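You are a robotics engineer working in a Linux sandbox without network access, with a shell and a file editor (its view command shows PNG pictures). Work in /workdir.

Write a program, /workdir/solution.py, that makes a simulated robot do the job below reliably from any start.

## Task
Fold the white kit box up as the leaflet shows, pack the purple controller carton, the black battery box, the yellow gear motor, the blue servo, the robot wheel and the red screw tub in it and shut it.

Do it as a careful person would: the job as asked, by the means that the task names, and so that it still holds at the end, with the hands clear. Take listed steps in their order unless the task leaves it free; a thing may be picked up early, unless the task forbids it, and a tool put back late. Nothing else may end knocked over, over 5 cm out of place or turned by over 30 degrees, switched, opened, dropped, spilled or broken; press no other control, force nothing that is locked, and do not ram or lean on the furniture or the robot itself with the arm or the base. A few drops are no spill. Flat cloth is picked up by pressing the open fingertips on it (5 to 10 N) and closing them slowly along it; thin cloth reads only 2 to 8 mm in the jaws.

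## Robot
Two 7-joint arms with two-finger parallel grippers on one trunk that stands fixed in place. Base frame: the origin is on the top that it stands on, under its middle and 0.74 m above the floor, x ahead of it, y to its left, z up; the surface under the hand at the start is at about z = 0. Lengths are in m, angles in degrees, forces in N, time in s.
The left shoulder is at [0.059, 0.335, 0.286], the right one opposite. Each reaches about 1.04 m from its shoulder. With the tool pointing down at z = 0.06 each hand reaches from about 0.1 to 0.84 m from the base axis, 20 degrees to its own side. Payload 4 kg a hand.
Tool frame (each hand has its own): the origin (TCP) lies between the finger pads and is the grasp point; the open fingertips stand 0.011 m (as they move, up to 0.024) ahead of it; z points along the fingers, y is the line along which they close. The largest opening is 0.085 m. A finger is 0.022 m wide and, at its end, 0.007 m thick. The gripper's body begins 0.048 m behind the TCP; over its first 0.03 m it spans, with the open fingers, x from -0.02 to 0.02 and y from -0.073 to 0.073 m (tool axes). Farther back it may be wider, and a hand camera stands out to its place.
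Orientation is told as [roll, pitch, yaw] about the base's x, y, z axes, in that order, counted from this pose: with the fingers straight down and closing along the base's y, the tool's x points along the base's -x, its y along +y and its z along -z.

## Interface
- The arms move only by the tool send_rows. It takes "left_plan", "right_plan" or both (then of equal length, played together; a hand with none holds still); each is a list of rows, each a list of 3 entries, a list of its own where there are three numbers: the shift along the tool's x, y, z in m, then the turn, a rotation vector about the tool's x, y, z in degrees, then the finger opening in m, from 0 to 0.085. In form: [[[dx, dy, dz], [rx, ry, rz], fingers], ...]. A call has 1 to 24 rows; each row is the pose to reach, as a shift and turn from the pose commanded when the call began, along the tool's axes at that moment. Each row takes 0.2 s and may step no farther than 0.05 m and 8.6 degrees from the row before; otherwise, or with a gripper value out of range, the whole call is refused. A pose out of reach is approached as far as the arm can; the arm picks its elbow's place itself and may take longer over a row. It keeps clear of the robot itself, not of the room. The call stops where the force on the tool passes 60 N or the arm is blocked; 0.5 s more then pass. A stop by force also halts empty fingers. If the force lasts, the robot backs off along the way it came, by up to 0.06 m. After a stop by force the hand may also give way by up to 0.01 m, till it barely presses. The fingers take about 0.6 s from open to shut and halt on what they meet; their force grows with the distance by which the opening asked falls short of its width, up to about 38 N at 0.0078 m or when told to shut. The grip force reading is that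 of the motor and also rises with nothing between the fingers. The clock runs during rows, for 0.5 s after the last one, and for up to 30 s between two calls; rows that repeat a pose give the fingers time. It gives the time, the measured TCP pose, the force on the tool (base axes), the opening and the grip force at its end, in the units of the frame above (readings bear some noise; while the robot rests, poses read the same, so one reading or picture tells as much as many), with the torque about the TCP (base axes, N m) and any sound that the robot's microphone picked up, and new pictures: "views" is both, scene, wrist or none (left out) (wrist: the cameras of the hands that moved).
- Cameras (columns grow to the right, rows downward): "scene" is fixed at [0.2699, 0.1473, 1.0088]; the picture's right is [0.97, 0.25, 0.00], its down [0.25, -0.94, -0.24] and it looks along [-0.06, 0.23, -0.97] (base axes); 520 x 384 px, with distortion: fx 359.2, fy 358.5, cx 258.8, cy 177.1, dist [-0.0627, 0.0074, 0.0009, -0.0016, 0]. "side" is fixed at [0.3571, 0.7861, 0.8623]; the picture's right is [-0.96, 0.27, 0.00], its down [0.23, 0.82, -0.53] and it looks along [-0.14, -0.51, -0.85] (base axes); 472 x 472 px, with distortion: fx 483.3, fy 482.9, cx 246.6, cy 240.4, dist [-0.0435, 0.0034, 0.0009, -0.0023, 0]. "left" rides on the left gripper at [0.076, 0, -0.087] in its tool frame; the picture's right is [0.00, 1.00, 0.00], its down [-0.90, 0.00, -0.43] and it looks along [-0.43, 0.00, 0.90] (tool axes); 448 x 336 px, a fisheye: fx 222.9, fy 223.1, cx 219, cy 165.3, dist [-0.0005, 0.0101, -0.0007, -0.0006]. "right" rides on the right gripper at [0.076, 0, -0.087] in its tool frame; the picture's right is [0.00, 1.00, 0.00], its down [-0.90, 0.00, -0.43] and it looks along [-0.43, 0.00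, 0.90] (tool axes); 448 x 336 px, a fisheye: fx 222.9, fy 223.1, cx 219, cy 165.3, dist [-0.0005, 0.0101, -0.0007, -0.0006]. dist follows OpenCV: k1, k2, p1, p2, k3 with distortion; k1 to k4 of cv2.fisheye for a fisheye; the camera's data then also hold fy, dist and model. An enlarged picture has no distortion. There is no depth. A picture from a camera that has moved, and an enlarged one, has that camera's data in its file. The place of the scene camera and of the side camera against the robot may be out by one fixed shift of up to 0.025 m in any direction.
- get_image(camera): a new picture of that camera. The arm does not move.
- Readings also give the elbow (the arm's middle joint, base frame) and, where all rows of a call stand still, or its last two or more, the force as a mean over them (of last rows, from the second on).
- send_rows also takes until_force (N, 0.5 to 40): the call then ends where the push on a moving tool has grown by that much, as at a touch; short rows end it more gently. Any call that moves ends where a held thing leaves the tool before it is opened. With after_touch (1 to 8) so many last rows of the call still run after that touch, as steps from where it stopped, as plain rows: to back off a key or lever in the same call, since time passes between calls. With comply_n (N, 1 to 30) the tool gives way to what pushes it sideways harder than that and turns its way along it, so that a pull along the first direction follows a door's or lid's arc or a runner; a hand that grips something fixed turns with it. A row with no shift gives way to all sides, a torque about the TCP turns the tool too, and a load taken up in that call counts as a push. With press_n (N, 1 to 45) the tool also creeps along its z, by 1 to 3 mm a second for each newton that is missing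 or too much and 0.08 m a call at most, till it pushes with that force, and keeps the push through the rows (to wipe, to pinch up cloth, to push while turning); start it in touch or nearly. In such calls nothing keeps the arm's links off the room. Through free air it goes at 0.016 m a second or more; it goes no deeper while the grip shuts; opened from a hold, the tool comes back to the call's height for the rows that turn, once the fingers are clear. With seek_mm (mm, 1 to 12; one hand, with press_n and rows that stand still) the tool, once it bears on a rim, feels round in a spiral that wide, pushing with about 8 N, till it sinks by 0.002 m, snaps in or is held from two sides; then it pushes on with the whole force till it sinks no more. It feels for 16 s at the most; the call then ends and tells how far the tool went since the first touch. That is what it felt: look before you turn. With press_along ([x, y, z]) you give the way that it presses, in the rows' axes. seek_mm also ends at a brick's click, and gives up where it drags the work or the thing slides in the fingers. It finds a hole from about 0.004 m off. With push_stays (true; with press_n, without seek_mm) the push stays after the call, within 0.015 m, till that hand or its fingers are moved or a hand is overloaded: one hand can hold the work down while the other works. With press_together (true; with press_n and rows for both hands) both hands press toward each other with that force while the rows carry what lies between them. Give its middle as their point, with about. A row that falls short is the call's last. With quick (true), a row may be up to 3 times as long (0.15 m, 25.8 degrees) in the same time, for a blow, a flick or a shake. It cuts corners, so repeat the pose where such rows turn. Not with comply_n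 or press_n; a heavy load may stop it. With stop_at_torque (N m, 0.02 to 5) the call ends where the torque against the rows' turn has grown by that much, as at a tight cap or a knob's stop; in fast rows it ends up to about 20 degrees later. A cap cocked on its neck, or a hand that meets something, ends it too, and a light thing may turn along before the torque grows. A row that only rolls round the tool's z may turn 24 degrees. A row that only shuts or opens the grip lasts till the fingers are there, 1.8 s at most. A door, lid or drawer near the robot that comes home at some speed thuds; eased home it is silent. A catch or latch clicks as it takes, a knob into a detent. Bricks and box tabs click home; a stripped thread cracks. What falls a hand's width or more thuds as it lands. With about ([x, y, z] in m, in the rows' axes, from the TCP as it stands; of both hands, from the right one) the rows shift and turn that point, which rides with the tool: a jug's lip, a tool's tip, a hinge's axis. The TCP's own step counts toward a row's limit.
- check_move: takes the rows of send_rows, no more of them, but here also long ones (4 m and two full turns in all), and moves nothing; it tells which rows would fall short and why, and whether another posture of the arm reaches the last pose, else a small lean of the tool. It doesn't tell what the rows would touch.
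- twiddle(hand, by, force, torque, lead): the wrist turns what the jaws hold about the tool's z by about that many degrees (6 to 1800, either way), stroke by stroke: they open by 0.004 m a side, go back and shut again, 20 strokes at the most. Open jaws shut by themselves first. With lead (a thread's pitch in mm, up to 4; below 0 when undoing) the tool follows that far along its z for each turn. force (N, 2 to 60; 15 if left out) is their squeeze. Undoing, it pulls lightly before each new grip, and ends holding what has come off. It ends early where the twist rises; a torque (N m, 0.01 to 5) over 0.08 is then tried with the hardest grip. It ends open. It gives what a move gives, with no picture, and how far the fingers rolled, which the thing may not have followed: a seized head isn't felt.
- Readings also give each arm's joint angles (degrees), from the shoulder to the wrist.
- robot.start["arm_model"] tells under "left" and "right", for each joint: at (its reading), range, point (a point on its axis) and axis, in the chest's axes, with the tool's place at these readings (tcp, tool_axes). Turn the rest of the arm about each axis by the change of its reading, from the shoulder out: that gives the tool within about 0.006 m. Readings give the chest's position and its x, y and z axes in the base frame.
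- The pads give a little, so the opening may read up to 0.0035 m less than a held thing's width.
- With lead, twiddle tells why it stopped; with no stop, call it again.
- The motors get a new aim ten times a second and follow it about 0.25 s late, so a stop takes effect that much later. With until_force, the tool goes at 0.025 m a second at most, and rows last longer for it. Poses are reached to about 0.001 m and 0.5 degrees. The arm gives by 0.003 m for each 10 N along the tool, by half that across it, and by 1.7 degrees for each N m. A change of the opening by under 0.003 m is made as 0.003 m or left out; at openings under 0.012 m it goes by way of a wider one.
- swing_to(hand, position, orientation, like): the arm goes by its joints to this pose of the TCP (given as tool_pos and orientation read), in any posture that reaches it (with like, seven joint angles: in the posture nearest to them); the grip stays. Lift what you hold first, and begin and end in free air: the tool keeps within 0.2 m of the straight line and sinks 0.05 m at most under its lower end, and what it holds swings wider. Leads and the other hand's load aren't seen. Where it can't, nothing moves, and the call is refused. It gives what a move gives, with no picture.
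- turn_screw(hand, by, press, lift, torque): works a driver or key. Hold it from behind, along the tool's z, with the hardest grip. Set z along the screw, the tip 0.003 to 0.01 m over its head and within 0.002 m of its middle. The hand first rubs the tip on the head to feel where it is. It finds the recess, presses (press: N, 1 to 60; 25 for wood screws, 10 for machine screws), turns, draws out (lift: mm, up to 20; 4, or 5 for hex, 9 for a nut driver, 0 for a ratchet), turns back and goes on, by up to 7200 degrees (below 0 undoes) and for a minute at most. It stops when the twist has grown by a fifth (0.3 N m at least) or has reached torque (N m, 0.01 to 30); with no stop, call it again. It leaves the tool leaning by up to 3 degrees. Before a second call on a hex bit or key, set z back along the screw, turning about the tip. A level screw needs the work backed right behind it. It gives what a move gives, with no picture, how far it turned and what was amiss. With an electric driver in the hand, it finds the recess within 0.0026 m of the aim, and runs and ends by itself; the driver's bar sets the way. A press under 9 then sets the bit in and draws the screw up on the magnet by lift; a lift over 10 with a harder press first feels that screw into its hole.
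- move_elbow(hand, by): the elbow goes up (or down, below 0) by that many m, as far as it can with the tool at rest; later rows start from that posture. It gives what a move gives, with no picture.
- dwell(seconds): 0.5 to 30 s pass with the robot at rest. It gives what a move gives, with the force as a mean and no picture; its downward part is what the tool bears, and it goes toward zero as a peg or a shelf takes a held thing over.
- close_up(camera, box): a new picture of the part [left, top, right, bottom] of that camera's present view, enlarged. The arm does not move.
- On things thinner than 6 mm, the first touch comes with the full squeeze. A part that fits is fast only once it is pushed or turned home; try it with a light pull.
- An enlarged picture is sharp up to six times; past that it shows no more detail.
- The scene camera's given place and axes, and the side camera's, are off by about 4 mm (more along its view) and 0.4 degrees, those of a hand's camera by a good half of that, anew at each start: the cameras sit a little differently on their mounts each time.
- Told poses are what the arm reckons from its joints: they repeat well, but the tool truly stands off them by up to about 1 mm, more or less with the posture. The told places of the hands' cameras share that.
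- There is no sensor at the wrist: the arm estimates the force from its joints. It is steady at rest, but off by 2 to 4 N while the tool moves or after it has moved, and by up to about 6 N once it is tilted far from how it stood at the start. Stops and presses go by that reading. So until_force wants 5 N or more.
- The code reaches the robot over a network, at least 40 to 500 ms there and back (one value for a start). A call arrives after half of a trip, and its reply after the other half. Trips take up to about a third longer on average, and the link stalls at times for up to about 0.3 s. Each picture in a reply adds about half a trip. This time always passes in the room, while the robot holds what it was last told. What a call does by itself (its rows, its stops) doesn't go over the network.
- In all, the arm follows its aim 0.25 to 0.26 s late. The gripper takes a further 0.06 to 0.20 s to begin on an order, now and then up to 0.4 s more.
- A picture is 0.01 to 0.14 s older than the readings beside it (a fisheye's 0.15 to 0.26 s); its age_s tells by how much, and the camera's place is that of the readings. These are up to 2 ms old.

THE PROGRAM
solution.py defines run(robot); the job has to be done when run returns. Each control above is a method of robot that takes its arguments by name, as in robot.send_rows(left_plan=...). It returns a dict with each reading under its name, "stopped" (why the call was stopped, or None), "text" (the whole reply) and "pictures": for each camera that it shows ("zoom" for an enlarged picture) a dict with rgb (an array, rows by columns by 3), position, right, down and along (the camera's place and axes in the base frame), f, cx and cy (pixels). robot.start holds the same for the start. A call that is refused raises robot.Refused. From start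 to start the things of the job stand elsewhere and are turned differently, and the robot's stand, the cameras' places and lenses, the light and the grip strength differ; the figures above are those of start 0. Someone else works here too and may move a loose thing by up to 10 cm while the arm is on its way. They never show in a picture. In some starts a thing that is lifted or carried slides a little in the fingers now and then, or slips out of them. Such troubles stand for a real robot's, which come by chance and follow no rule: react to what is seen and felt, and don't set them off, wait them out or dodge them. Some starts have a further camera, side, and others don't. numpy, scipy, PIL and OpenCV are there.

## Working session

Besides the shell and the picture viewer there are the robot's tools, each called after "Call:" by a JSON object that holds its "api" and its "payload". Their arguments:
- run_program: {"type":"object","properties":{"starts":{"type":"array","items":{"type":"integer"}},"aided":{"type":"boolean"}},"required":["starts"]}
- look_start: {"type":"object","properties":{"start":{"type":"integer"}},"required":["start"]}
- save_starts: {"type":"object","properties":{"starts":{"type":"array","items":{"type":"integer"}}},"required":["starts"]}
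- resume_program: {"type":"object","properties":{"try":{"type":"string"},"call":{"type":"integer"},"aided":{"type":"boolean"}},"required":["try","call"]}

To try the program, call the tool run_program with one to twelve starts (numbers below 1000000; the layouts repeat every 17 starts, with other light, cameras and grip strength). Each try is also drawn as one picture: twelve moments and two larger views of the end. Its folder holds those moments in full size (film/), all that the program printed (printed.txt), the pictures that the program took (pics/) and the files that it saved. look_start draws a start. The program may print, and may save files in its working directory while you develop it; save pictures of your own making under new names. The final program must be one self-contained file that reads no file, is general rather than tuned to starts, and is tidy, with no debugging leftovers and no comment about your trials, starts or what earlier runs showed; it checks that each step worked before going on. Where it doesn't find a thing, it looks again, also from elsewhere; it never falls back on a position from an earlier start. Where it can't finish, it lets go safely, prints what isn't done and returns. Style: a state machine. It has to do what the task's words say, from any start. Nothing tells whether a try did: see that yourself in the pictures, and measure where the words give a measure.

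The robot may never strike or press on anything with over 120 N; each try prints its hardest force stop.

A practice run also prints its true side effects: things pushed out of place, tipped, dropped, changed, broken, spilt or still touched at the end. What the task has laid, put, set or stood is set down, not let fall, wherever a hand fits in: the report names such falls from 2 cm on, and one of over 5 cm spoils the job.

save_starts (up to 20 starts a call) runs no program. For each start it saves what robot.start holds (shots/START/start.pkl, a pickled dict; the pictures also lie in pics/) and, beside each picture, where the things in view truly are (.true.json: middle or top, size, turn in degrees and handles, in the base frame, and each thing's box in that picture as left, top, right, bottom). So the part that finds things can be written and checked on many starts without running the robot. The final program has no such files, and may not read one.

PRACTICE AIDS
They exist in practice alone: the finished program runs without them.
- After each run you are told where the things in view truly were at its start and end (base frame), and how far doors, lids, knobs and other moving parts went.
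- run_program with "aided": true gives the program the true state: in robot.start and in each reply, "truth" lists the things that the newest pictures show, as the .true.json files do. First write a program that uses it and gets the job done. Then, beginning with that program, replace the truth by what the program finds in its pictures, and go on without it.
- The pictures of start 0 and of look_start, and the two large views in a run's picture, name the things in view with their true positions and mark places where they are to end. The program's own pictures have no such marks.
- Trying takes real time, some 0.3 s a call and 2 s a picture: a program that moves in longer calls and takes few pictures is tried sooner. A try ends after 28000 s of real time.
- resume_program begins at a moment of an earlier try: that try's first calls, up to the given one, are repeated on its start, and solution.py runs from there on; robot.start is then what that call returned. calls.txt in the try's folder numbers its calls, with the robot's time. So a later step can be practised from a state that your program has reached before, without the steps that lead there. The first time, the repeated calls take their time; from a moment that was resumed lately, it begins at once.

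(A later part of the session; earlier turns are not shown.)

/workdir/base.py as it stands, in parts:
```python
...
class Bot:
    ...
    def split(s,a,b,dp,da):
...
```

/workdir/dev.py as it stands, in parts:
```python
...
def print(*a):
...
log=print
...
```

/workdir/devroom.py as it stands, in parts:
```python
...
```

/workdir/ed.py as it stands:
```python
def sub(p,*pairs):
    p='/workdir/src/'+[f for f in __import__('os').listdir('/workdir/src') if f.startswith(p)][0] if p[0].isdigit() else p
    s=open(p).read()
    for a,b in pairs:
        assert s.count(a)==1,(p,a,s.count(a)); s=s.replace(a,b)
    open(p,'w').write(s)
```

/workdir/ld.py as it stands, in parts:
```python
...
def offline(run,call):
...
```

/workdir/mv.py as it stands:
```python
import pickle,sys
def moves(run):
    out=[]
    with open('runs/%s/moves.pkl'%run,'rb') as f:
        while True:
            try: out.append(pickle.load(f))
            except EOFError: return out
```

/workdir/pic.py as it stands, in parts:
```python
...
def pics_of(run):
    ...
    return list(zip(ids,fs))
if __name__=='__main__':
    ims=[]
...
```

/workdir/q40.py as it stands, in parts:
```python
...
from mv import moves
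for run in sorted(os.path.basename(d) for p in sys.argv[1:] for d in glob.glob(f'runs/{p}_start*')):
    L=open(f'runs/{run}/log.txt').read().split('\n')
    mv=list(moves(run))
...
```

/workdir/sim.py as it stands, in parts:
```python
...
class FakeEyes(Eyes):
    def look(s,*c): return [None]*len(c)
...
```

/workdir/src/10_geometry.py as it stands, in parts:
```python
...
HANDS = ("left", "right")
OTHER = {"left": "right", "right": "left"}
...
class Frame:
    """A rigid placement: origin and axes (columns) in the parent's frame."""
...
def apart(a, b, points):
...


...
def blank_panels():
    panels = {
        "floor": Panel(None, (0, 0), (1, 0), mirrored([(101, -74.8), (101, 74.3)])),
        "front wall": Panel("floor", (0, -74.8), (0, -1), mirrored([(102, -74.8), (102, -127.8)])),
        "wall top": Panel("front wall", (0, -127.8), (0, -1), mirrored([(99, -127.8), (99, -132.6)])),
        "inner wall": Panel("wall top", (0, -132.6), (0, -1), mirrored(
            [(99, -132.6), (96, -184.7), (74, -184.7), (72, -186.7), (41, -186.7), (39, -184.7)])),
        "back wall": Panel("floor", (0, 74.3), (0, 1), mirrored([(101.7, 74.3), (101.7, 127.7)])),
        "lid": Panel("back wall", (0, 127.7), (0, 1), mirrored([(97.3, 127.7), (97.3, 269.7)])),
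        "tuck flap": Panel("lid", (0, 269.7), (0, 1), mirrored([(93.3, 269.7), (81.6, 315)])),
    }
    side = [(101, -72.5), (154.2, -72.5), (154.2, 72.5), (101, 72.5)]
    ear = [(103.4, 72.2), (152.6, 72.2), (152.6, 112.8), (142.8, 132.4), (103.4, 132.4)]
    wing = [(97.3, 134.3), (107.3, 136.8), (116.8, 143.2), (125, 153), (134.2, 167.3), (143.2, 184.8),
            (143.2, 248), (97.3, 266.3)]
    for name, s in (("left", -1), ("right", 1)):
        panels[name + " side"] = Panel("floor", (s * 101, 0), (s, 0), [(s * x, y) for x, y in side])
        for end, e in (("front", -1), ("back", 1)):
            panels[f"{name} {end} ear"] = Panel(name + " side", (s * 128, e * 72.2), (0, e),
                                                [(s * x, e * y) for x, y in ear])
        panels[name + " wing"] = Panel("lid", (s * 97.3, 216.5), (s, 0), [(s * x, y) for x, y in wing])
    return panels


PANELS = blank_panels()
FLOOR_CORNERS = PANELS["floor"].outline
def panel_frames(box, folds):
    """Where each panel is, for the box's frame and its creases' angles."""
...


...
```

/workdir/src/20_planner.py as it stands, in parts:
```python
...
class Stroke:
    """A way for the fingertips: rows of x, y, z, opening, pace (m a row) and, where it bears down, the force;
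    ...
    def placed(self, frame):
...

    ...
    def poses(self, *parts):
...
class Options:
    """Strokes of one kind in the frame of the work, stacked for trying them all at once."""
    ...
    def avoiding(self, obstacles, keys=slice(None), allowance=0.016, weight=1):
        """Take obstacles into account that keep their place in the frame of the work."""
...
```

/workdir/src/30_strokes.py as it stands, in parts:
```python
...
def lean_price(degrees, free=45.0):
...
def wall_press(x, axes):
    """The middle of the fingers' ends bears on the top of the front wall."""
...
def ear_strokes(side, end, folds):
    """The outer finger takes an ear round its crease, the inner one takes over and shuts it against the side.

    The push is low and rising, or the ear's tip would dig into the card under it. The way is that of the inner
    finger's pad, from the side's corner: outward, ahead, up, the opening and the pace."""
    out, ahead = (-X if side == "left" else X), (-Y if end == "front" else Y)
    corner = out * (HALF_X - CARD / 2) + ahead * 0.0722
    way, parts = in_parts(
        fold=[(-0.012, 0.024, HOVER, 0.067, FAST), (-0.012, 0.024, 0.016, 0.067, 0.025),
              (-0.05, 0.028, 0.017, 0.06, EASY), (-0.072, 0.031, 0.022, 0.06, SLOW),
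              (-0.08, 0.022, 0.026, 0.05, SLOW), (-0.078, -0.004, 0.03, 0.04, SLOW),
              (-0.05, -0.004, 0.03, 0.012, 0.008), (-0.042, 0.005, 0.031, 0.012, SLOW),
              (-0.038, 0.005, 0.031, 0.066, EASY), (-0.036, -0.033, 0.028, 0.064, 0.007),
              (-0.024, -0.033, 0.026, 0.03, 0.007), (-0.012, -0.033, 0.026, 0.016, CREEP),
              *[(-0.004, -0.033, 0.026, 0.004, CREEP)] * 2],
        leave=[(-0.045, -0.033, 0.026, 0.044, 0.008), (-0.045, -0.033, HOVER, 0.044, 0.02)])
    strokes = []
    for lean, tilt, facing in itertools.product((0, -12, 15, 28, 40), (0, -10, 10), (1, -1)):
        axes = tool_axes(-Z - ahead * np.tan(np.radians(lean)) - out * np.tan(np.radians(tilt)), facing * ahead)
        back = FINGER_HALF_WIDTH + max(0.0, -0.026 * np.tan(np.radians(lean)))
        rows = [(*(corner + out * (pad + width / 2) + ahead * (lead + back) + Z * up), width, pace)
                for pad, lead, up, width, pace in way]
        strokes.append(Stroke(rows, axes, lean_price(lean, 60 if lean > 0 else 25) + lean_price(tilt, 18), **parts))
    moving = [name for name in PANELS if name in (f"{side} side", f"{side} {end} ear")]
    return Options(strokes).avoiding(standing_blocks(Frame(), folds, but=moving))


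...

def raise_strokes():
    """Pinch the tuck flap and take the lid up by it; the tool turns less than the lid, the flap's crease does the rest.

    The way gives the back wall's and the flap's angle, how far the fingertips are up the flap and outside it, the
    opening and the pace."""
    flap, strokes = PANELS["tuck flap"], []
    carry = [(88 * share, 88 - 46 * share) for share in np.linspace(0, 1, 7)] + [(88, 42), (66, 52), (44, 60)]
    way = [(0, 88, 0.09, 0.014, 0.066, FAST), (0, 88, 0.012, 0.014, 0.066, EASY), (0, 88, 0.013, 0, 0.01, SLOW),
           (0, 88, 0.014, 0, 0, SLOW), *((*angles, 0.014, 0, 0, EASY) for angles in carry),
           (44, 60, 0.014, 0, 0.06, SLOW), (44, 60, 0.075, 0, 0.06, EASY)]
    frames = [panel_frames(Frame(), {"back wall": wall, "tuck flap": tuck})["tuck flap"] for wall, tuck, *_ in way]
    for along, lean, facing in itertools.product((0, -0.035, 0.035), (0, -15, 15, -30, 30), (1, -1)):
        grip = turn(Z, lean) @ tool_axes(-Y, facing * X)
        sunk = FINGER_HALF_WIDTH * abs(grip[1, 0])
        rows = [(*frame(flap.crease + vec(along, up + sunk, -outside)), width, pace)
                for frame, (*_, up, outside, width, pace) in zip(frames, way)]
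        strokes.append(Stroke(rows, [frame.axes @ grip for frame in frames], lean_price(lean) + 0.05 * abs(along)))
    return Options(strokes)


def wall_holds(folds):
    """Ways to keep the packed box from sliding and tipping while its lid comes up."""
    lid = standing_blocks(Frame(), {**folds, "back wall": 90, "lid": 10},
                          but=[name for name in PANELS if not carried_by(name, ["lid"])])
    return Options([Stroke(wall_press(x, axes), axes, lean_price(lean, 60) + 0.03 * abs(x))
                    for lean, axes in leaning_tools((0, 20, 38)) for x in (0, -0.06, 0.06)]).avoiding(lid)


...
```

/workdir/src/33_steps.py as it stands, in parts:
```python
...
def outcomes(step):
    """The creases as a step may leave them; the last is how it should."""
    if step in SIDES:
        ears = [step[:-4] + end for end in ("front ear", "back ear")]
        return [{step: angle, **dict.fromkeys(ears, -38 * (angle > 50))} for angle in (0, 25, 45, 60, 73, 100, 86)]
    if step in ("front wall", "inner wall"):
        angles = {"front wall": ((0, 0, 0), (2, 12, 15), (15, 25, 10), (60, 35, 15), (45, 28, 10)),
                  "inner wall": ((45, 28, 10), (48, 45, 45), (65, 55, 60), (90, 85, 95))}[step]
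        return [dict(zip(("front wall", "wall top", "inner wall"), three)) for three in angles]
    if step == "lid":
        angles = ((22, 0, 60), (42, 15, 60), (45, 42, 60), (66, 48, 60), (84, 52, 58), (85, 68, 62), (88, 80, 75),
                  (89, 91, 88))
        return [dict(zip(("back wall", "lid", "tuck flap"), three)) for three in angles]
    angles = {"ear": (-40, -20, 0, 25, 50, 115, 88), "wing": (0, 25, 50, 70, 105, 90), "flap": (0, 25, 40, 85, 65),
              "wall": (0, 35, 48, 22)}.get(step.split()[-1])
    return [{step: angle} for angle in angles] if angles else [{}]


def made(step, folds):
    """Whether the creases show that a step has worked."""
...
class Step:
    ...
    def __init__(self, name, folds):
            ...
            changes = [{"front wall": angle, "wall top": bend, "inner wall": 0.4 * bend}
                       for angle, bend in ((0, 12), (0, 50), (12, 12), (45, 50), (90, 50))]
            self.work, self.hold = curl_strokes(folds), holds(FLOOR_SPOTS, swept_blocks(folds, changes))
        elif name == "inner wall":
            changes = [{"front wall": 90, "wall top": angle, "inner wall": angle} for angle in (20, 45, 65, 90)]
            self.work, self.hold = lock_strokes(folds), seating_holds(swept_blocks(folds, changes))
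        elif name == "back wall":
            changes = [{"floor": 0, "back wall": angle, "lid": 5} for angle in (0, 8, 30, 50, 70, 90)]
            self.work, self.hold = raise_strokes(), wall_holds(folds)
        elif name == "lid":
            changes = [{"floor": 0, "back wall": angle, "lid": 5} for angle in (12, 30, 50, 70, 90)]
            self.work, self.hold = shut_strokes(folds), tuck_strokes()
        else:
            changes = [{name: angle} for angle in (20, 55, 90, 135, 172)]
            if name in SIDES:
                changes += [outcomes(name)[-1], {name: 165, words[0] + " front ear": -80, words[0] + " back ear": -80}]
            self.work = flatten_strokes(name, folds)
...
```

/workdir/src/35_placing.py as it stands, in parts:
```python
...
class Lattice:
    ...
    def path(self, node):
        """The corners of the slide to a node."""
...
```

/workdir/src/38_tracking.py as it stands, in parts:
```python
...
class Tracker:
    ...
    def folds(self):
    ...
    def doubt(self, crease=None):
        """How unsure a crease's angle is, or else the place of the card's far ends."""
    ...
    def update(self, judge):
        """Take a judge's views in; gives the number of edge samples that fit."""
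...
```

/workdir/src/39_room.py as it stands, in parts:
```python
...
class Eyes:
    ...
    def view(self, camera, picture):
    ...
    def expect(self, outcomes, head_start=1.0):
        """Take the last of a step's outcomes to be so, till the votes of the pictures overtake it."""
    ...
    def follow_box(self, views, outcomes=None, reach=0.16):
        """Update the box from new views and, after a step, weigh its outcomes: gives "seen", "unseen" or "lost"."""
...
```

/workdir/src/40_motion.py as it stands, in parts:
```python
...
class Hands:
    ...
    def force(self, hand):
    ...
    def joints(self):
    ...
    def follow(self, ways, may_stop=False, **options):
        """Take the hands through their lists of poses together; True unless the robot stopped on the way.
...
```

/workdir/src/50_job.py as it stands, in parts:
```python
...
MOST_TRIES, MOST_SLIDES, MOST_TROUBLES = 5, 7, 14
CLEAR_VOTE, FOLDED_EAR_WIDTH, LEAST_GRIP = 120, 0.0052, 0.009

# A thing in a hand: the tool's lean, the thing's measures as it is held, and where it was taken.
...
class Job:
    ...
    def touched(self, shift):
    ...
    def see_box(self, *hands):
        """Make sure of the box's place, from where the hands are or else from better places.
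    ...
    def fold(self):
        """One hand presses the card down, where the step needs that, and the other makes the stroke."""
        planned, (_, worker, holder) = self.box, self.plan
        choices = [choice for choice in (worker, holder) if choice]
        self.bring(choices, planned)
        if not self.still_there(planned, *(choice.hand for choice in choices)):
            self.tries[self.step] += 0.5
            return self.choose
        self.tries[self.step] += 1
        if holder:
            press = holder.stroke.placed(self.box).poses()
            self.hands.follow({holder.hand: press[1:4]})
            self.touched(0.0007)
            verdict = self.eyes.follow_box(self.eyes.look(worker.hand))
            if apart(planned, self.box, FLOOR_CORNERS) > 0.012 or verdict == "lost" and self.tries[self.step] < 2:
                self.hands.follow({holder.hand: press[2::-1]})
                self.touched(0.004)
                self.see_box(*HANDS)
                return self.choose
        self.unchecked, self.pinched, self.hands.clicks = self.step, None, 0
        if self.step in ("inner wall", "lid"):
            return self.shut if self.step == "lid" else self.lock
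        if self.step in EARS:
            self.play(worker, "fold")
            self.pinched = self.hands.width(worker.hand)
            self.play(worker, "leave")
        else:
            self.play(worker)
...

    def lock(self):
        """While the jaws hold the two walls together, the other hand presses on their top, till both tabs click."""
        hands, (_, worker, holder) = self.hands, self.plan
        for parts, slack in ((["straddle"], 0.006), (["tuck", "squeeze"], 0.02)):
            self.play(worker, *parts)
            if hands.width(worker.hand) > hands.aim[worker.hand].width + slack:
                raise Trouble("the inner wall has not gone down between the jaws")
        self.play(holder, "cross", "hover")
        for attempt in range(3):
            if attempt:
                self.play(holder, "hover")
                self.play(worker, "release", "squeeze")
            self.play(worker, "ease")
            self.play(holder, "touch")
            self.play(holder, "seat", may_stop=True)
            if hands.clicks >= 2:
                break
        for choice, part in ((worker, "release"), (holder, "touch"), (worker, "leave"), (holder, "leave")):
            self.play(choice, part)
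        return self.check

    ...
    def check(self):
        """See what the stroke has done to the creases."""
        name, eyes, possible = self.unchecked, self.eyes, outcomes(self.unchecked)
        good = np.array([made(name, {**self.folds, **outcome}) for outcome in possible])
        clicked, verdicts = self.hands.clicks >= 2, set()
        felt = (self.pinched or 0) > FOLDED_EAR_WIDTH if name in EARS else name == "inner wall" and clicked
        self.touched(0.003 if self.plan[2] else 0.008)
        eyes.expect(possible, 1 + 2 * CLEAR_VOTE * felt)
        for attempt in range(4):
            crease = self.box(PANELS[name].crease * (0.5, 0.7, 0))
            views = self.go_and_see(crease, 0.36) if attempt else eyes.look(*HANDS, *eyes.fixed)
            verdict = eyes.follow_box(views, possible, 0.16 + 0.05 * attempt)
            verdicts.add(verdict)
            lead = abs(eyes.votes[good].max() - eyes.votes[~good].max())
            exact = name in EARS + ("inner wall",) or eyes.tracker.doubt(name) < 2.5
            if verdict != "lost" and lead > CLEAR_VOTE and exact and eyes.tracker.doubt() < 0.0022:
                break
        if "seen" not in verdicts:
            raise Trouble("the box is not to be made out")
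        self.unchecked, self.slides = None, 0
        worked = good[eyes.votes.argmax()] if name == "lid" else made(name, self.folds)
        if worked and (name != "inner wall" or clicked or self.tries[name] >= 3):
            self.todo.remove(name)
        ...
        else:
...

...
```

```bash
cd /workdir && cat runs/068_start114/pics/432_left.json; grep -n "def load" -A14 lib.py | head -50; cat > q41.py <<'EOF'
# replay the look after the back wall's raise with other outcomes
import sys,re,glob,os,json
from ld import *
from mv import moves
from pic import pics_of
def picture(f):
    d=json.load(open(f[:-4]+'.json')); d=d.get('camera',d) if isinstance(d.get('camera'),dict) else d
    d={k:(np.array(v) if isinstance(v,list) else v) for k,v in d.items()}; d['rgb']=cv2.imread(f)[...,::-1].copy(); return d
def replay(run,step):
    L=open(f'runs/{run}/log.txt').read()
    for m in re.finditer(r'FOLD %s t=\d+ call=(\d+).*?CHECK %s t=\d+ call=(\d+)'%(step,step),L,re.S):
        j=offline(run,int(m[1])); c=int(m[2])
        for n,k,kw,r in moves(run):
            if n<=c: j.hands.reading.update(r)
        ps=[(n,f) for n,f in pics_of(run) if c<n<=c+2+len(j.eyes.fixed)]
        yield j,[j.eyes.view(f.split('_')[-1][:-4],picture(f)) for n,f in ps],c
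if __name__=='__main__':
  for run in sorted(os.path.basename(d) for p in sys.argv[1:] for d in glob.glob(f'runs/{p}_start*')):
    for j,views,c in replay(run,'back wall'):
        poss=[dict(zip(('back wall','lid'),p)) for p in ((0,0),(0,30),(22,30),(35,0),(48,0),(22,0))]
        j.touched(0.003); j.eyes.expect(poss,1); v=j.eyes.follow_box(views,poss)
        print(run,c,v,(j.eyes.votes-j.eyes.votes.max()).round().astype(int),round(j.folds['back wall']),round(j.folds['lid']),round(j.eyes.tracker.doubt('back wall'),1),flush=True)
EOF
python3 q41.py 067 068
```

```text
{"position": [0.1336, 0.0674, 0.1791], "right": [-0.7096, -0.0032, 0.7046], "down": [0.295, 0.9069, 0.3011], "along": [-0.6399, 0.4215, -0.6425], "f": 222.9, "cx": 219.0, "cy": 165.3, "fy": 223.1, "dist": [-0.0005, 0.0101, -0.0007, -0.0006], "model": "fisheye", "age_s": 0.235}31:def loadpic(p):
32-    c=json.load(open(p[:-4]+'.json')); c['rgb']=cv2.imread(p)[:,:,::-1].copy(); return c
33-def grid(ims,n):
34-    H=max(i.shape[0] for i in ims);W=max(i.shape[1] for i in ims)
35-    ims=[cv2.copyMakeBorder(i,0,H-i.shape[0],0,W-i.shape[1],0) for i in ims]
36-    while len(ims)%n: ims.append(ims[0]*0)
37-    return np.vstack([np.hstack(ims[r:r+n]) for r in range(0,len(ims),n)])
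067_start88 269 seen [-1068  -410  -810  -523 -2730     0] 27 4 0.9
067_start91 255 seen [ -5137  -2099  -9535  -3180 -11646      0] 27 -1 1.1
067_start92 247 seen [ -3860  -1713  -8592  -3409 -10368      0] 27 -3 1.1
067_start93 340 seen [-4244 -1825 -7025 -2651 -8896     0] 26 1 2.0
067_start94 349 seen [-4371     0 -6842  -678 -9148 -1094] 18 13 2.2
067_start95 319 seen [-6974 -2211 -6837     0 -8947 -2578] 24 5 1.1
067_start96 313 seen [-1960 -1378 -6515 -1881 -7973     0] 26 0 1.6
067_start97 408 seen [    0  -714 -2098 -1922 -2999 -1044] 3 -4 1.5
067_start97 443 seen [   0   -7 -304 -361 -707 -160] 2 0 2.2
067_start97 479 seen [-100 -100  -57 -115 -401    0] 24 10 1.9
067_start99 286 seen [-9006 -2128 -6198     0 -9383 -2096] 28 2 0.9
068_start102 476 seen [-4455  -621 -4569  -813 -6318     0] 20 10 1.3
068_start103 286 seen [ -4312  -1720  -7976  -3695 -11213      0] 22 2 0.8
068_start104 258 seen [ -8323  -1708 -10718  -5144 -13722      0] 26 -1 1.1
068_start106 240 seen [ -5138  -1934  -9852  -4022 -11800      0] 22 4 1.1
068_start107 451 seen [ -714  -187  -690  -447 -1229     0] 24 1 2.4
068_start110 426 seen [ -6136  -2466 -11468  -5497 -15601      0] 25 -2 0.9
068_start111 390 seen [ -4342  -2432  -8401  -3848 -10140      0] 26 -3 1.2
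068_start112 297 seen [ -8223  -2585 -10031  -5447 -12783      0] 24 -1 1.0
068_start113 324 seen [ -7823  -2713 -10672  -5046 -13145      0] 27 -4 1.0
068_start114 442 seen [ -801     0 -1576 -1293 -2511  -153] 3 30 1.4
068_start115 356 seen [-282 -130  -78  -59 -364    0] 28 9 2.9
068_start118 329 seen [ -3422  -2138  -9512  -4328 -11539      0] 26 -4 1.5
```

```bash
cd /workdir && cat > /tmp/p1.py <<'EOF'
from ed import sub
sub('30',
('''def raise_strokes():
''','''def raise_strokes(folds):
'''),
('''    opening and the pace."""
    flap, strokes = PANELS["tuck flap"], []
''','''    opening and the pace. A lid that has bent while the wall stayed down is first drawn straight."""
    flap, slope, strokes = PANELS["tuck flap"], folds.get("back wall", 0) + folds.get("lid", 0), []
'''),
('''    frames = [panel_frames(Frame(), {"back wall": wall, "tuck flap": tuck})["tuck flap"] for wall, tuck, *_ in way]
''','''    bends = [slope if slope > 12 and not wall else 0 for wall, *_ in way]
    frames = [panel_frames(Frame(), {"back wall": wall, "lid": bend, "tuck flap": tuck - bend})["tuck flap"]
              for (wall, tuck, *_), bend in zip(way, bends)]
'''),
('''    """Ways to keep the packed box from sliding and tipping while its lid comes up."""
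''','''    """Ways to keep the box from sliding and tipping while its lid comes up.

    The fingers' ends slide off the wall if their short way slopes much across it."""
'''),
('''    return Options([Stroke(wall_press(x, axes), axes, lean_price(lean, 60) + 0.03 * abs(x))
                    for lean, axes in leaning_tools((0, 20, 38)) for x in (0, -0.06, 0.06)]).avoiding(lid)
''','''    tools = [(lean, axes) for lean, axes in leaning_tools((0, 20, 36)) if abs(axes[1, 1] * axes[2, 1]) < 0.325]
    return Options([Stroke(wall_press(x, axes), axes, lean_price(lean, 60) + 0.03 * abs(x))
                    for lean, axes in tools for x in (0, -0.06, 0.06)]).avoiding(lid)
'''))
sub('33',
('''    angles = {"ear": (-40, -20, 0, 25, 50, 115, 88), "wing": (0, 25, 50, 70, 105, 90), "flap": (0, 25, 40, 85, 65),
              "wall": (0, 35, 48, 22)}.get(step.split()[-1])
    return [{step: angle} for angle in angles] if angles else [{}]
''','''    if step == "back wall":
        return [{step: wall, "lid": lid} for wall, lid in ((0, 0), (0, 30), (22, 30), (35, 0), (48, 0), (22, 0))]
    angles = {"ear": (-40, -20, 0, 25, 50, 115, 88), "wing": (0, 25, 50, 70, 105, 90), "flap": (0, 25, 40, 85, 65)}
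    return [{step: angle} for angle in angles.get(step.split()[-1], ())] or [{}]
'''),
('raise_strokes(), wall_holds','raise_strokes(folds), wall_holds'))
sub('50',
('''CLEAR_VOTE, FOLDED_EAR_WIDTH, LEAST_GRIP = 120, 0.0052, 0.009
''','''CLEAR_VOTE, FOLDED_EAR_WIDTH, LEAST_GRIP, LEAST_HOLD = 120, 0.0052, 0.009, 3
'''),
('''        if holder:
            press = holder.stroke.placed(self.box).poses()
            self.hands.follow({holder.hand: press[1:4]})
            self.touched(0.0007)
            verdict = self.eyes.follow_box(self.eyes.look(worker.hand))
            if apart(planned, self.box, FLOOR_CORNERS) > 0.012 or verdict == "lost" and self.tries[self.step] < 2:
                self.hands.follow({holder.hand: press[2::-1]})
                self.touched(0.004)
                self.see_box(*HANDS)
                return self.choose
''','''        press = holder and holder.stroke.placed(self.box).poses()
        if holder and not self.hold_down(holder.hand, press, planned):
            self.planner.shunned[holder.hand].append(holder.joints[0])
            self.hands.follow({holder.hand: press[2::-1]})
            self.touched(0.006)
            self.see_box(*HANDS)
            return self.choose
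'''),
('''    def lock(self):
''','''    def hold_down(self, hand, press, planned):
        """Press on the card; true if the hand bears on it and the other hand's camera sees it where it was."""
        unloaded = self.hands.force(hand)[2]
        self.hands.follow({hand: press[1:4]})
        if self.hands.force(hand)[2] < unloaded + LEAST_HOLD:
            return False
        self.touched(0.0007)
        lost = self.eyes.follow_box(self.eyes.look(OTHER[hand])) == "lost" and self.tries[self.step] < 2
        return not lost and apart(planned, self.box, FLOOR_CORNERS) < 0.012

    def lock(self):
'''),
('''        worked = good[eyes.votes.argmax()] if name == "lid" else made(name, self.folds)
''','''        worked = good[eyes.votes.argmax()] if name in ("inner wall", "lid") else made(name, self.folds)
'''))
EOF
PYTHONPATH=. python3 /tmp/p1.py && grep -n "wrist_force" sim.py | head; cat S.sh; python3 - <<'EOF'
import sys,re,glob,os
from ld import *
from mv import moves
# force rise at the holds
out=[]
for run in sorted(os.path.basename(d) for p in ('067','068') for d in glob.glob(f'runs/{p}_start*')):
    L=open(f'runs/{run}/log.txt').read().split('\n'); mv=list(moves(run))
    for i,l in enumerate(L):
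        m=re.match(r'FOLD (.*?) t=\d+ call=(\d+) .*\| ([lr]) (z\[.*?\]) (x\[.*?\]) (@.*)',l)
        if not m: continue
        c=int(m[2]); h={'l':'left','r':'right'}[m[3]]
        seq=[(n,k,kw,r) for n,k,kw,r in mv if c<=n<c+45 and k=='send_rows']
        st=[j for j,(n,k,kw,r) in enumerate(seq) if 'left_plan' in kw and 'right_plan' in kw]
        if not st or len(seq)<=st[0]+1: continue
        n,k,kw,r=seq[st[0]+1]
        if h+'_plan' not in kw: continue
        out.append((round(r[h+'_wrist_force'][2]-seq[st[0]][3][h+'_wrist_force'][2],1),run,m[1],n))
print(sorted(out)[:14])
EOF
```

```text
16:            r.update({h+'_tool_pos':p,h+'_orientation':Rotation.from_matrix(a@TOOL_DOWN).as_euler('xyz',degrees=True),h+'_width':w,h+'_joint angles':np.degrees(s.q[h]),h+'_wrist_force':[0,0,0]})
#!/bin/bash
# S.sh layouts... : sim in the background on both cores -> o1.txt
cd /workdir; : > o1.txt; printf '%s\n' "$@" | xargs -P2 -I{} sh -c 'timeout 900 python3 sim.py {} 2>&1 | tail -4 >> o1.txt'; sort -n o1.txt
[(-0.8, '068_start114', 'back wall', 436), (7.3, '067_start96', 'lid', 451), (7.7, '067_start97', 'back wall', 402), (7.7, '067_start97', 'back wall', 437), (7.9, '068_start114', 'lid', 638), (8.0, '067_start92', 'lid', 402), (8.0, '067_start97', 'back wall', 473), (8.5, '068_start114', 'lid', 731), (8.7, '068_start104', 'lid', 413), (8.7, '068_start114', 'lid', 682), (9.0, '067_start95', 'lid', 471), (10.3, '068_start114', 'lid', 758), (10.4, '068_start107', 'back wall', 445), (10.4, '068_start113', 'lid', 504)]
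```

```bash
cd /workdir && head -12 sim.py | cut -c1-200; cat RR.sh; cat mk.sh; sed -i '0,/^from ld import \*/s//from ld import *\nimport ld; ld.LEAST_HOLD=-1/' sim.py; head -6 sim.py | cut -c1-120
```

```text
import os; os.environ['OMP_NUM_THREADS']='1'; os.environ['OPENBLAS_NUM_THREADS']='1'
exec(open('/workdir/ld.py').read())
OUT=[]
def print(*a): OUT.append('!'+' '.join(map(str,a))+'!')
class Fake:
    class Refused(Exception): pass
    def __init__(s,st):
        s.start=st; s.arms={h:Arm(h,st) for h in HANDS}; s.q={h:np.radians(st[h+'_joint angles']) for h in HANDS}; s.w={h:0.085 for h in HANDS}; s.t=0; s.n=0; s.T={}; s.job=None; s.worst={}
        s.aim={h:s.fk(h) for h in HANDS}
    def fk(s,h): return tuple(a[0] for a in s.arms[h].forward(s.q[h][None])[:2])
    def reply(s,**k):
        r=dict(stopped=None,time=s.t,**k); s.n+=1
#!/bin/bash
# ./RR.sh "55_34:222 55_42:206" [eN.py] : build solution.py that resumes from whichever of these snapshots fits
cd /workdir; L=$1; shift
cat src/[1-5]*.py dev.py "$@" > solution.py; echo "SNAP=[" >> solution.py
for a in $L; do r=${a%%:*}; c=${a##*:}; d=runs/$(printf %03d $((10#${r%%_*})))_start${r##*_}; echo "'$(base64 -w0 $d/snap_$c.z)'," >> solution.py; echo $d $c; done
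echo "]" >> solution.py
python3 -c "import ast;ast.parse(open('solution.py').read())"
#!/bin/bash
cd /workdir; cat src/[1-5]*.py dev.py "$@" > solution.py; python3 -c "import ast;ast.parse(open('solution.py').read())"
import os; os.environ['OMP_NUM_THREADS']='1'; os.environ['OPENBLAS_NUM_THREADS']='1'
exec(open('/workdir/ld.py').read())
OUT=[]
def print(*a): OUT.append('!'+' '.join(map(str,a))+'!')
class Fake:
    class Refused(Exception): pass
```

```bash
cd /workdir && sed -i "s|^exec(open('/workdir/ld.py').read())|&\nLEAST_HOLD=-1|" sim.py && ./RR.sh "68_114:402 68_110:223"
```

```text
runs/068_start114 402
runs/068_start110 223
```

Call:
{"api": "resume_program", "payload": {"try": "068_start114", "call": 402, "aided": true}}

```text
start 114: the program ran to its end; ended at 1405 s after 278 calls; force stops 0; side effects: none; picture: runs/069_start114/film.png
truly, at the start (base frame, m): white kit box middle [0.108, 0.122, 0.001], turned 124.0 degrees; purple controller carton middle [0.405, 0.376, 0.013], turned -133.0 degrees; white kit box inside top [0.107, 0.121, 0.002], turned 124.0 degrees; black battery box middle [0.344, 0.313, 0.013], turned -136.0 degrees; yellow gear motor middle [0.35, 0.429, 0.014], turned -132.0 degrees; blue servo middle [0.291, 0.364, 0.012], turned -135.0 degrees; robot wheel middle [0.295, 0.482, 0.013], turned -131.0 degrees; red screw tub middle [0.234, 0.418, 0.014], turned -134.0 degrees; box leaflet middle [0.257, -0.102, 0.133], turned -146.0 degrees; white kit box left front ear middle [0.264, 0.073, 0.001], turned to -0.0 degrees (shut 90.0, open 0.0); white kit box left side middle [0.18, 0.016, 0.001], turned to 0.0 degrees (shut 90.0, open 0.0); white kit box inner wall middle [0.24, 0.211, 0.001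], turned to -0.0 degrees (shut 90.0, open 0.0); white kit box wall top middle [0.216, 0.195, 0.001], turned to -0.0 degrees (shut 90.0, open 0.0); white kit box front wall middle [0.192, 0.179, 0.001], turned to -0.0 degrees (shut 90.0, open 0.0); goods tray middle [0.32, 0.397, 0.005], turned -134.0 degrees; yellow polishing cloth middle [0.554, 0.238, 0.018], its own corners [[0.592, 0.172, 0.001], [0.662, 0.221, 0.007], [0.478, 0.282, 0.001], [0.459, 0.156, 0.001]], 29% lying open
truly, at the end (base frame, m): white kit box middle [-0.048, 0.159, 0.001], turned 51.0 degrees; white kit box wall top middle [0.009, 0.114, 0.054], turned to 92.7 degrees (shut 90.0, open 0.0); white kit box lid flap middle [0.004, 0.118, 0.034], turned to 88.9 degrees (shut 90.0, open 0.0); white kit box front wall middle [0.011, 0.113, 0.028], turned to 89.5 degrees (shut 90.0, open 0.0); white kit box lid middle [-0.052, 0.163, 0.055], turned to 90.9 degrees (shut 90.0, open 0.0); white kit box right lid wing middle [0.012, 0.236, 0.035], turned to 91.9 degrees (shut 90.0, open 0.0); white kit box right side middle [0.016, 0.238, 0.028], turned to 89.6 degrees (shut 90.0, open 0.0); white kit box back wall middle [-0.107, 0.207, 0.028], turned to 87.9 degrees (shut 90.0, open 0.0); white kit box left side middle [-0.111, 0.081, 0.028], turned to 89.9 degrees (shut 90.0, open 0.0); white kit box right back ear middle [-0.057, 0.261, 0.027], turned to 92.6 degrees (shut 90.0, open 0.0); box leaflet middle [0.257, -0.102, 0.133], turned -146.0 degrees; goods tray middle [0.32, 0.397, 0.005], turned -134.0 degrees
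truly, parts that move: white kit box left front ear turns from 90 (shut) to 0 (open) degrees: -0 at the start, -74.9 to 172 on the way, 89.6 at the end; white kit box left side turns from 90 (shut) to 0 (open) degrees: 0 at the start, 0 to 164.8 on the way, 89.9 at the end; white kit box inner wall turns from 90 (shut) to 0 (open) degrees: -0 at the start, -0 to 105.2 on the way, 86.5 at the end; white kit box wall top turns from 90 (shut) to 0 (open) degrees: -0 at the start, -0.1 to 96.5 on the way, 92.7 at the end; white kit box front wall turns from 90 (shut) to 0 (open) degrees: -0 at the start, -0 to 90.5 on the way, 89.5 at the end; white kit box left back ear turns from 90 (shut) to 0 (open) degrees: 0 at the start, -81.8 to 172 on the way, 92.1 at the end; white kit box right front ear turns from 90 (shut) to 0 (open) degrees: -0 at the start, -72.6 to 172 on the way, 89.6 at the end; white kit box back wall turns from 90 (shut) to 0 (open) degrees: -0 at the start, -0.8 to 90.5 on the way, 87.9 at the end
```

```bash
cd /workdir && ./F.sh 069 | cut -c1-260; grep -A4 "^FOLD back" runs/069_start114/log.txt | cut -c1-160; ./S.sh 5 12 13 0 8 9 | cut -c1-330
```

```text
# runs/069_start114 slide:@402 slide:@415 slide:@424 bw@434 seek:@461 +rst@466 
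  red screw tub: no free way for the arms
 recover:@466 seek:@472 +rst@477 +bbb@497 +rw@518 +bs@542 slide:@542 +bs@551 slide:@580 +pcc@595 slide:@616 +ygm@629 count:@651 l@656 
  The box is folded, packed and shut.
  END t=1403
FOLD back wall t=938 call=434 m3 l z[ 0.3 -0. ] x[-1. -0.] @[  0 270] | r z[-0.4  0.4] x[-0.6  0.6] @[  0 -72]
     lerisc seen box -54,184,55 d0.8 err 0.5,-0.7,-0.2 
     le seen box -54,185,55 d1.3 err 0.6,-0.6,-0.2 
CHECK back wall t=987 call=452 
     leriscsi seen box -60,185,55 d0.9 err -1.6,-0.1,-0.3 ld=0/12
0 0 OK t=902 cpu=125 n14 [22,25,133 1s] ls:r10 [2,13,153 1s] rs:r14 lfe:r10 [5,18,153 3s] rbe:r3 [3,18,158 2s] [2,20,163 2s] lbe:r0 [0,13,164 3s] rfe:r7 [8,14,120 11s] fw:l12 [28,25,110 7s] [29,26,115 8s] iw:l2 tf:r15 lw:r9 [28,28,140 3s] rw:r11 [30,28,136 4s] [32,28,135 5s] bw:l-1 + + + + + + [none] [none] [1,16,85 4s] ld:l14 {
5 0 OK t=992 cpu=134 n0 [13,14,125 1s] ls:r4 [9,9,125 1s] rs:r2 [14,15,131 8s] lfe:l20 [14,12,117 6s] rfe:r11 [15,14,127 4s] rbe:r3 [11,15,137 2s] [15,14,127 2s] lbe:r1 fw:l12 [15,16,63 7s] [12,13,67 8s] iw:r0 lw:l15 [18,16,92 3s] rw:l12 [19,16,91 3s] tf:r6 [21,16,91 2s] [-2,17,76 3s] bw:l5 + + + + [-1,16,86 3s] + [-1,16,81 3s] 
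8 0 OK t=873 cpu=123 n0 [20,22,139 4s] ls:r14 [4,13,159 3s] rs:r8 [17,18,130 11s] lbe:r18 lfe:l14 [21,16,125 12s] rfe:l18 rbe:r11 fw:l19 [12,14,75 9s] [13,13,70 9s] iw:r0 lw:l11 [29,25,140 6s] rw:r15 [28,27,141 6s] tf:r7 [28,25,140 4s] [31,24,140 4s] bw:l6 + + + + + + [3,16,85 4s] ld:l12 
9 0 OK t=925 cpu=103 n0 [18,21,143 1s] [16,20,143 1s] ls:r0 [4,18,178 4s] rs:r9 lbe:r8 [2,17,144 5s] lfe:r12 [2,18,144 4s] rbe:r10 [18,14,134 2s] rfe:l6 fw:l9 [12,13,75 7s] iw:r2 lw:l11 [18,16,89 4s] rw:l7 tf:l9 [18,14,85 3s] [15,13,79 2s] [19,15,89 2s] bw:r-1 [18,16,89 4s] + + + + + + [6,16,89 2s] [4,16,89 2s] ld:l4 {'leaflet l
12 0 OK t=1006 cpu=147 n7 [12,15,123 1s] ls:r7 [10,9,123 1s] [none] rs:r0 [14,15,134 7s] lfe:l19 [17,10,115 5s] rfe:l18 [16,11,115 3s] rbe:r5 [13,16,135 2s] [14,17,135 1s] lbe:r2 [12,13,125 10s] fw:l10 [14,12,65 8s] iw:r4 lw:l15 [19,17,95 6s] rw:l12 tf:l8 [-4,17,54 4s] bw:l7 + + + [-5,15,49 4s] + [-6,14,49 12s] + + [-5,15,49 3s]
13 0 OK t=824 cpu=105 n0 [15,15,112 1s] ls:r15 [9,8,127 2s] rs:r9 lfe:l12 [18,14,123 10s] lbe:r21 rfe:r14 [18,12,129 11s] rbe:r6 fw:l9 [12,13,69 9s] [12,12,64 9s] iw:r4 lw:l14 [17,13,84 3s] rw:l10 [24,15,85 4s] tf:r15 [25,16,90 3s] bw:r2 + + + + + + [26,17,90 4s] ld:r3 
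```

```bash
cd /workdir; ls v | head -40
```

```text
a.png
b.png
blank.png
f12.png
f13.png
f5.png
feas0.png
feas12.png
feas5.png
items.pkl
layouts.png
m00.png
m01.png
m02.png
m03.png
m04.png
m05.png
m06.png
m07.png
m08.png
m09.png
m10.png
m11.png
m12.png
m13.png
m14.png
m15.png
m16.png
m17.png
m18.png
m19.png
m20.png
m21.png
m22.png
m23.png
m24.png
m25.png
m26.png
m27.png
m28.png
```

```bash
cd /workdir && cat e26.py; ./mk.sh e26.py; pgrep -fa sim.py
```

```text
def dev_hook(j):
    if int(abs(j.hands.reading['left_tool_pos'][0])*1e4)%2: j.eyes.fixed=['scene']; log('NO SIDE')
```

Call:
{"api": "run_program", "payload": {"starts": [119,124,127,128,129,130,131,132,135,141,148,149], "aided": true}}

```text
start 119: the program ran to its end; ended at 1129 s after 545 calls; force stops 0; side effects: none; picture: runs/070_start119/film.png
truly, at the start (base frame, m): white kit box middle [0.23, 0.247, 0.001], turned 134.0 degrees; purple controller carton middle [0.495, 0.463, 0.013], turned -139.0 degrees; white kit box inside top [0.229, 0.247, 0.002], turned 134.0 degrees; black battery box middle [0.428, 0.406, 0.013], turned -142.0 degrees; yellow gear motor middle [0.446, 0.52, 0.014], turned -138.0 degrees; blue servo middle [0.38, 0.462, 0.012], turned -141.0 degrees; robot wheel middle [0.397, 0.578, 0.013], turned -137.0 degrees; red screw tub middle [0.33, 0.521, 0.014], turned -140.0 degrees; box leaflet middle [0.326, -0.022, 0.133], turned -143.0 degrees; white kit box left side middle [0.319, 0.155, 0.001], turned to 0.0 degrees (shut 90.0, open 0.0); white kit box left back ear middle [0.246, 0.086, 0.001], turned to 0.0 degrees (shut 90.0, open 0.0); goods tray middle [0.413, 0.492, 0.005], turned -140.0 degrees; white kit box inner wall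 middle [0.344, 0.357, 0.001], turned to -0.0 degrees (shut 90.0, open 0.0); white kit box left front ear middle [0.392, 0.226, 0.001], turned to -0.0 degrees (shut 90.0, open 0.0); white kit box left lid wing middle [0.167, 0.022, 0.001], turned to 0.0 degrees (shut 90.0, open 0.0); white kit box wall top middle [0.324, 0.338, 0.001], turned to -0.0 degrees (shut 90.0, open 0.0)
truly, at the end (base frame, m): white kit box middle [0.186, 0.16, 0.001], turned -55.0 degrees; purple controller carton middle [0.193, 0.107, 0.011], turned -145.0 degrees; white kit box inside top [0.187, 0.161, 0.002], turned -55.0 degrees; yellow gear motor middle [0.179, 0.149, 0.012], turned 40.0 degrees; blue servo middle [0.246, 0.137, 0.01], turned -146.0 degrees; robot wheel middle [0.137, 0.182, 0.011], turned -48.0 degrees; red screw tub middle [0.22, 0.18, 0.012], turned -67.0 degrees; white kit box wall top middle [0.127, 0.119, 0.054], turned to 89.6 degrees (shut 90.0, open 0.0); white kit box lid flap middle [0.132, 0.122, 0.034], turned to 88.8 degrees (shut 90.0, open 0.0); white kit box front wall middle [0.125, 0.118, 0.028], turned to 89.5 degrees (shut 90.0, open 0.0); white kit box inner wall middle [0.129, 0.121, 0.028], turned to 89.7 degrees (shut 90.0, open 0.0); white kit box left front ear middle [0.086, 0.178, 0.028], turned to 89.6 degrees (shut 90.0, open 0.0); white kit box right front ear middle [0.168, 0.06, 0.027], turned to 89.6 degrees (shut 90.0, open 0.0); white kit box lid middle [0.191, 0.164, 0.055], turned to 91.0 degrees (shut 90.0, open 0.0); white kit box left lid wing middle [0.132, 0.241, 0.035], turned to 92.2 degrees (shut 90.0, open 0.0); white kit box left side middle [0.128, 0.244, 0.028], turned to 89.4 degrees (shut 90.0, open 0.0)
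truly, parts that move: white kit box left side turns from 90 (shut) to 0 (open) degrees: 0 at the start, 0 to 164.3 on the way, 89.4 at the end; white kit box left back ear turns from 90 (shut) to 0 (open) degrees: 0 at the start, -78.9 to 172 on the way, 93.1 at the end; white kit box inner wall turns from 90 (shut) to 0 (open) degrees: -0 at the start, -0 to 106.1 on the way, 89.7 at the end; white kit box left front ear turns from 90 (shut) to 0 (open) degrees: -0 at the start, -73.4 to 172 on the way, 89.6 at the end; white kit box left lid wing turns from 90 (shut) to 0 (open) degrees: 0 at the start, 0 to 172 on the way, 92.2 at the end; white kit box wall top turns from 90 (shut) to 0 (open) degrees: -0 at the start, -0 to 93.4 on the way, 89.6 at the end; white kit box front wall turns from 90 (shut) to 0 (open) degrees: -0 at the start, -0 to 90.4 on the way, 89.5 at the end; white kit box right front ear turns from 90 (shut) to 0 (open) degrees: -0 at the start, -73.3 to 172 on the way, 89.6 at the end

start 124: the program ran to its end; ended at 1175 s after 604 calls; force stops 0; side effects: none; picture: runs/070_start124/film.png
truly, at the start (base frame, m): white kit box middle [0.138, 0.11, 0.001], turned 126.0 degrees; purple controller carton middle [0.389, 0.397, 0.013], turned -139.0 degrees; white kit box inside top [0.137, 0.109, 0.002], turned 126.0 degrees; black battery box middle [0.322, 0.341, 0.013], turned -142.0 degrees; yellow gear motor middle [0.34, 0.455, 0.014], turned -138.0 degrees; blue servo middle [0.274, 0.397, 0.012], turned -141.0 degrees; robot wheel middle [0.291, 0.514, 0.013], turned -137.0 degrees; red screw tub middle [0.224, 0.457, 0.014], turned -140.0 degrees; box leaflet middle [0.319, -0.067, 0.133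], turned -143.0 degrees; white kit box left front ear middle [0.295, 0.067, 0.001], turned to -0.0 degrees (shut 90.0, open 0.0); goods tray middle [0.307, 0.427, 0.005], turned -140.0 degrees; white kit box inner wall middle [0.266, 0.203, 0.001], turned to -0.0 degrees (shut 90.0, open 0.0); white kit box wall top middle [0.243, 0.186, 0.001], turned to -0.0 degrees (shut 90.0, open 0.0); white kit box left side middle [0.213, 0.007, 0.001], turned to 0.0 degrees (shut 90.0, open 0.0); white kit box front wall middle [0.22, 0.169, 0.001], turned to -0.0 degrees (shut 90.0, open 0.0); yellow polishing cloth middle [0.554, 0.238, 0.018], its own corners [[0.592, 0.172, 0.001], [0.662, 0.221, 0.007], [0.478, 0.282, 0.001], [0.459, 0.156, 0.001]], 29% lying open
truly, at the end (base frame, m): white kit box wall top middle [0.013, 0.129, 0.054], turned to 87.5 degrees (shut 90.0, open 0.0); white kit box lid flap middle [0.008, 0.132, 0.033], turned to 88.3 degrees (shut 90.0, open 0.0); white kit box front wall middle [0.015, 0.127, 0.028], turned to 89.5 degrees (shut 90.0, open 0.0); white kit box inner wall middle [0.011, 0.13, 0.028], turned to 91.7 degrees (shut 90.0, open 0.0); white kit box lid middle [-0.05, 0.173, 0.055], turned to 91.5 degrees (shut 90.0, open 0.0); white kit box left lid wing middle [-0.103, 0.092, 0.034], turned to 91.6 degrees (shut 90.0, open 0.0); white kit box back wall middle [-0.108, 0.214, 0.028], turned to 88.0 degrees (shut 90.0, open 0.0); white kit box right side middle [0.012, 0.253, 0.028], turned to 89.8 degrees (shut 90.0, open 0.0); white kit box left side middle [-0.104, 0.088, 0.028], turned to 89.7 degrees (shut 90.0, open 0.0); box leaflet middle [0.319, -0.067, 0.133], turned -143.0 degrees; goods tray middle [0.306, 0.427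, 0.005], turned -140.0 degrees
truly, parts that move: white kit box left front ear turns from 90 (shut) to 0 (open) degrees: -0 at the start, -75.8 to 172 on the way, 89.6 at the end; white kit box inner wall turns from 90 (shut) to 0 (open) degrees: -0 at the start, -0 to 126.4 on the way, 91.7 at the end; white kit box wall top turns from 90 (shut) to 0 (open) degrees: -0 at the start, -0 to 90.8 on the way, 87.5 at the end; white kit box left side turns from 90 (shut) to 0 (open) degrees: 0 at the start, 0 to 165.2 on the way, 89.7 at the end; white kit box front wall turns from 90 (shut) to 0 (open) degrees: -0 at the start, -0 to 90.5 on the way, 89.5 at the end; white kit box left back ear turns from 90 (shut) to 0 (open) degrees: 0 at the start, -82 to 172 on the way, 92.8 at the end; white kit box back wall turns from 90 (shut) to 0 (open) degrees: -0 at the start, -0.5 to 90.5 on the way, 88 at the end; white kit box lid turns from 90 (shut) to 0 (open) degrees: 0 at the start, -1.2 to 91.5 on the way, 91.5 at the end

start 127: the program ran to its end; ended at 1063 s after 560 calls; force stops 0; side effects: none; picture: runs/070_start127/film.png
truly, at the start (base frame, m): white kit box middle [0.221, 0.224, 0.001], turned 140.0 degrees; purple controller carton middle [0.465, 0.456, 0.013], turned -147.0 degrees; white kit box inside top [0.22, 0.223, 0.002], turned 140.0 degrees; black battery box middle [0.39, 0.41, 0.013], turned -150.0 degrees; yellow gear motor middle [0.425, 0.521, 0.014], turned -146.0 degrees; blue servo middle [0.352, 0.473, 0.012], turned -149.0 degrees; robot wheel middle [0.386, 0.585, 0.013], turned -145.0 degrees; red screw tub middle [0.311, 0.539, 0.014], turned -148.0 degrees; box leaflet middle [0.375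, -0.018, 0.133], turned -135.0 degrees; goods tray middle [0.388, 0.498, 0.005], turned -148.0 degrees; white kit box left side middle [0.318, 0.141, 0.001], turned to 0.0 degrees (shut 90.0, open 0.0); white kit box left back ear middle [0.253, 0.065, 0.001], turned to 0.0 degrees (shut 90.0, open 0.0); white kit box left front ear middle [0.384, 0.219, 0.001], turned to -0.0 degrees (shut 90.0, open 0.0); yellow polishing cloth middle [0.624, 0.309, 0.018], its own corners [[0.663, 0.242, 0.001], [0.733, 0.291, 0.007], [0.549, 0.353, 0.001], [0.529, 0.226, 0.001]], 29% lying open; white kit box left lid wing middle [0.18, -0.007, 0.001], turned to 0.0 degrees (shut 90.0, open 0.0); white kit box inner wall middle [0.323, 0.344, 0.001], turned to -0.0 degrees (shut 90.0, open 0.0)
truly, at the end (base frame, m): white kit box inside top [0.166, 0.132, 0.002], turned -55.0 degrees; white kit box wall top middle [0.106, 0.089, 0.054], turned to 89.2 degrees (shut 90.0, open 0.0); white kit box front wall middle [0.104, 0.088, 0.028], turned to 89.5 degrees (shut 90.0, open 0.0); white kit box inner wall middle [0.108, 0.091, 0.028], turned to 90.0 degrees (shut 90.0, open 0.0); white kit box lid flap middle [0.111, 0.093, 0.03], turned to 87.1 degrees (shut 90.0, open 0.0); white kit box lid middle [0.17, 0.134, 0.053], turned to 92.8 degrees (shut 90.0, open 0.0); white kit box left lid wing middle [0.111, 0.212, 0.032], turned to 91.5 degrees (shut 90.0, open 0.0); white kit box left side middle [0.107, 0.214, 0.028], turned to 89.7 degrees (shut 90.0, open 0.0); white kit box back wall middle [0.227, 0.174, 0.028], turned to 88.0 degrees (shut 90.0, open 0.0); white kit box right lid wing middle [0.223, 0.053, 0.032], turned to 91.6 degrees (shut 90.0, open 0.0); white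 kit box right side middle [0.223, 0.048, 0.028], turned to 89.9 degrees (shut 90.0, open 0.0); white kit box left back ear middle [0.183, 0.232, 0.027], turned to 90.0 degrees (shut 90.0, open 0.0); box leaflet middle [0.375, -0.018, 0.133], turned -135.0 degrees; goods tray middle [0.388, 0.498, 0.005], turned -148.0 degrees; yellow polishing cloth middle [0.624, 0.309, 0.018], its own corners [[0.663, 0.242, 0.001], [0.733, 0.291, 0.007], [0.549, 0.353, 0.001], [0.529, 0.226, 0.001]], 29% lying open
truly, parts that move: white kit box left side turns from 90 (shut) to 0 (open) degrees: 0 at the start, 0 to 164.2 on the way, 89.7 at the end; white kit box left back ear turns from 90 (shut) to 0 (open) degrees: 0 at the start, -79.1 to 172 on the way, 90 at the end; white kit box left front ear turns from 90 (shut) to 0 (open) degrees: -0 at the start, -73.5 to 172 on the way, 89.6 at the end; white kit box left lid wing turns from 90 (shut) to 0 (open) degrees: 0 at the start, 0 to 172 on the way, 91.5 at the end; white kit box inner wall turns from 90 (shut) to 0 (open) degrees: -0 at the start, -0 to 107.6 on the way, 90 at the end; white kit box wall top turns from 90 (shut) to 0 (open) degrees: -0 at the start, -0 to 90.9 on the way, 89.2 at the end; white kit box front wall turns from 90 (shut) to 0 (open) degrees: -0 at the start, -0 to 90.6 on the way, 89.5 at the end; white kit box right front ear turns from 90 (shut) to 0 (open) degrees: -0 at the start, -73.7 to 172 on the way, 89.6 at the end

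start 128: the program ran to its end; ended at 1386 s after 674 calls; force stops 0; side effects: none; picture: runs/070_start128/film.png
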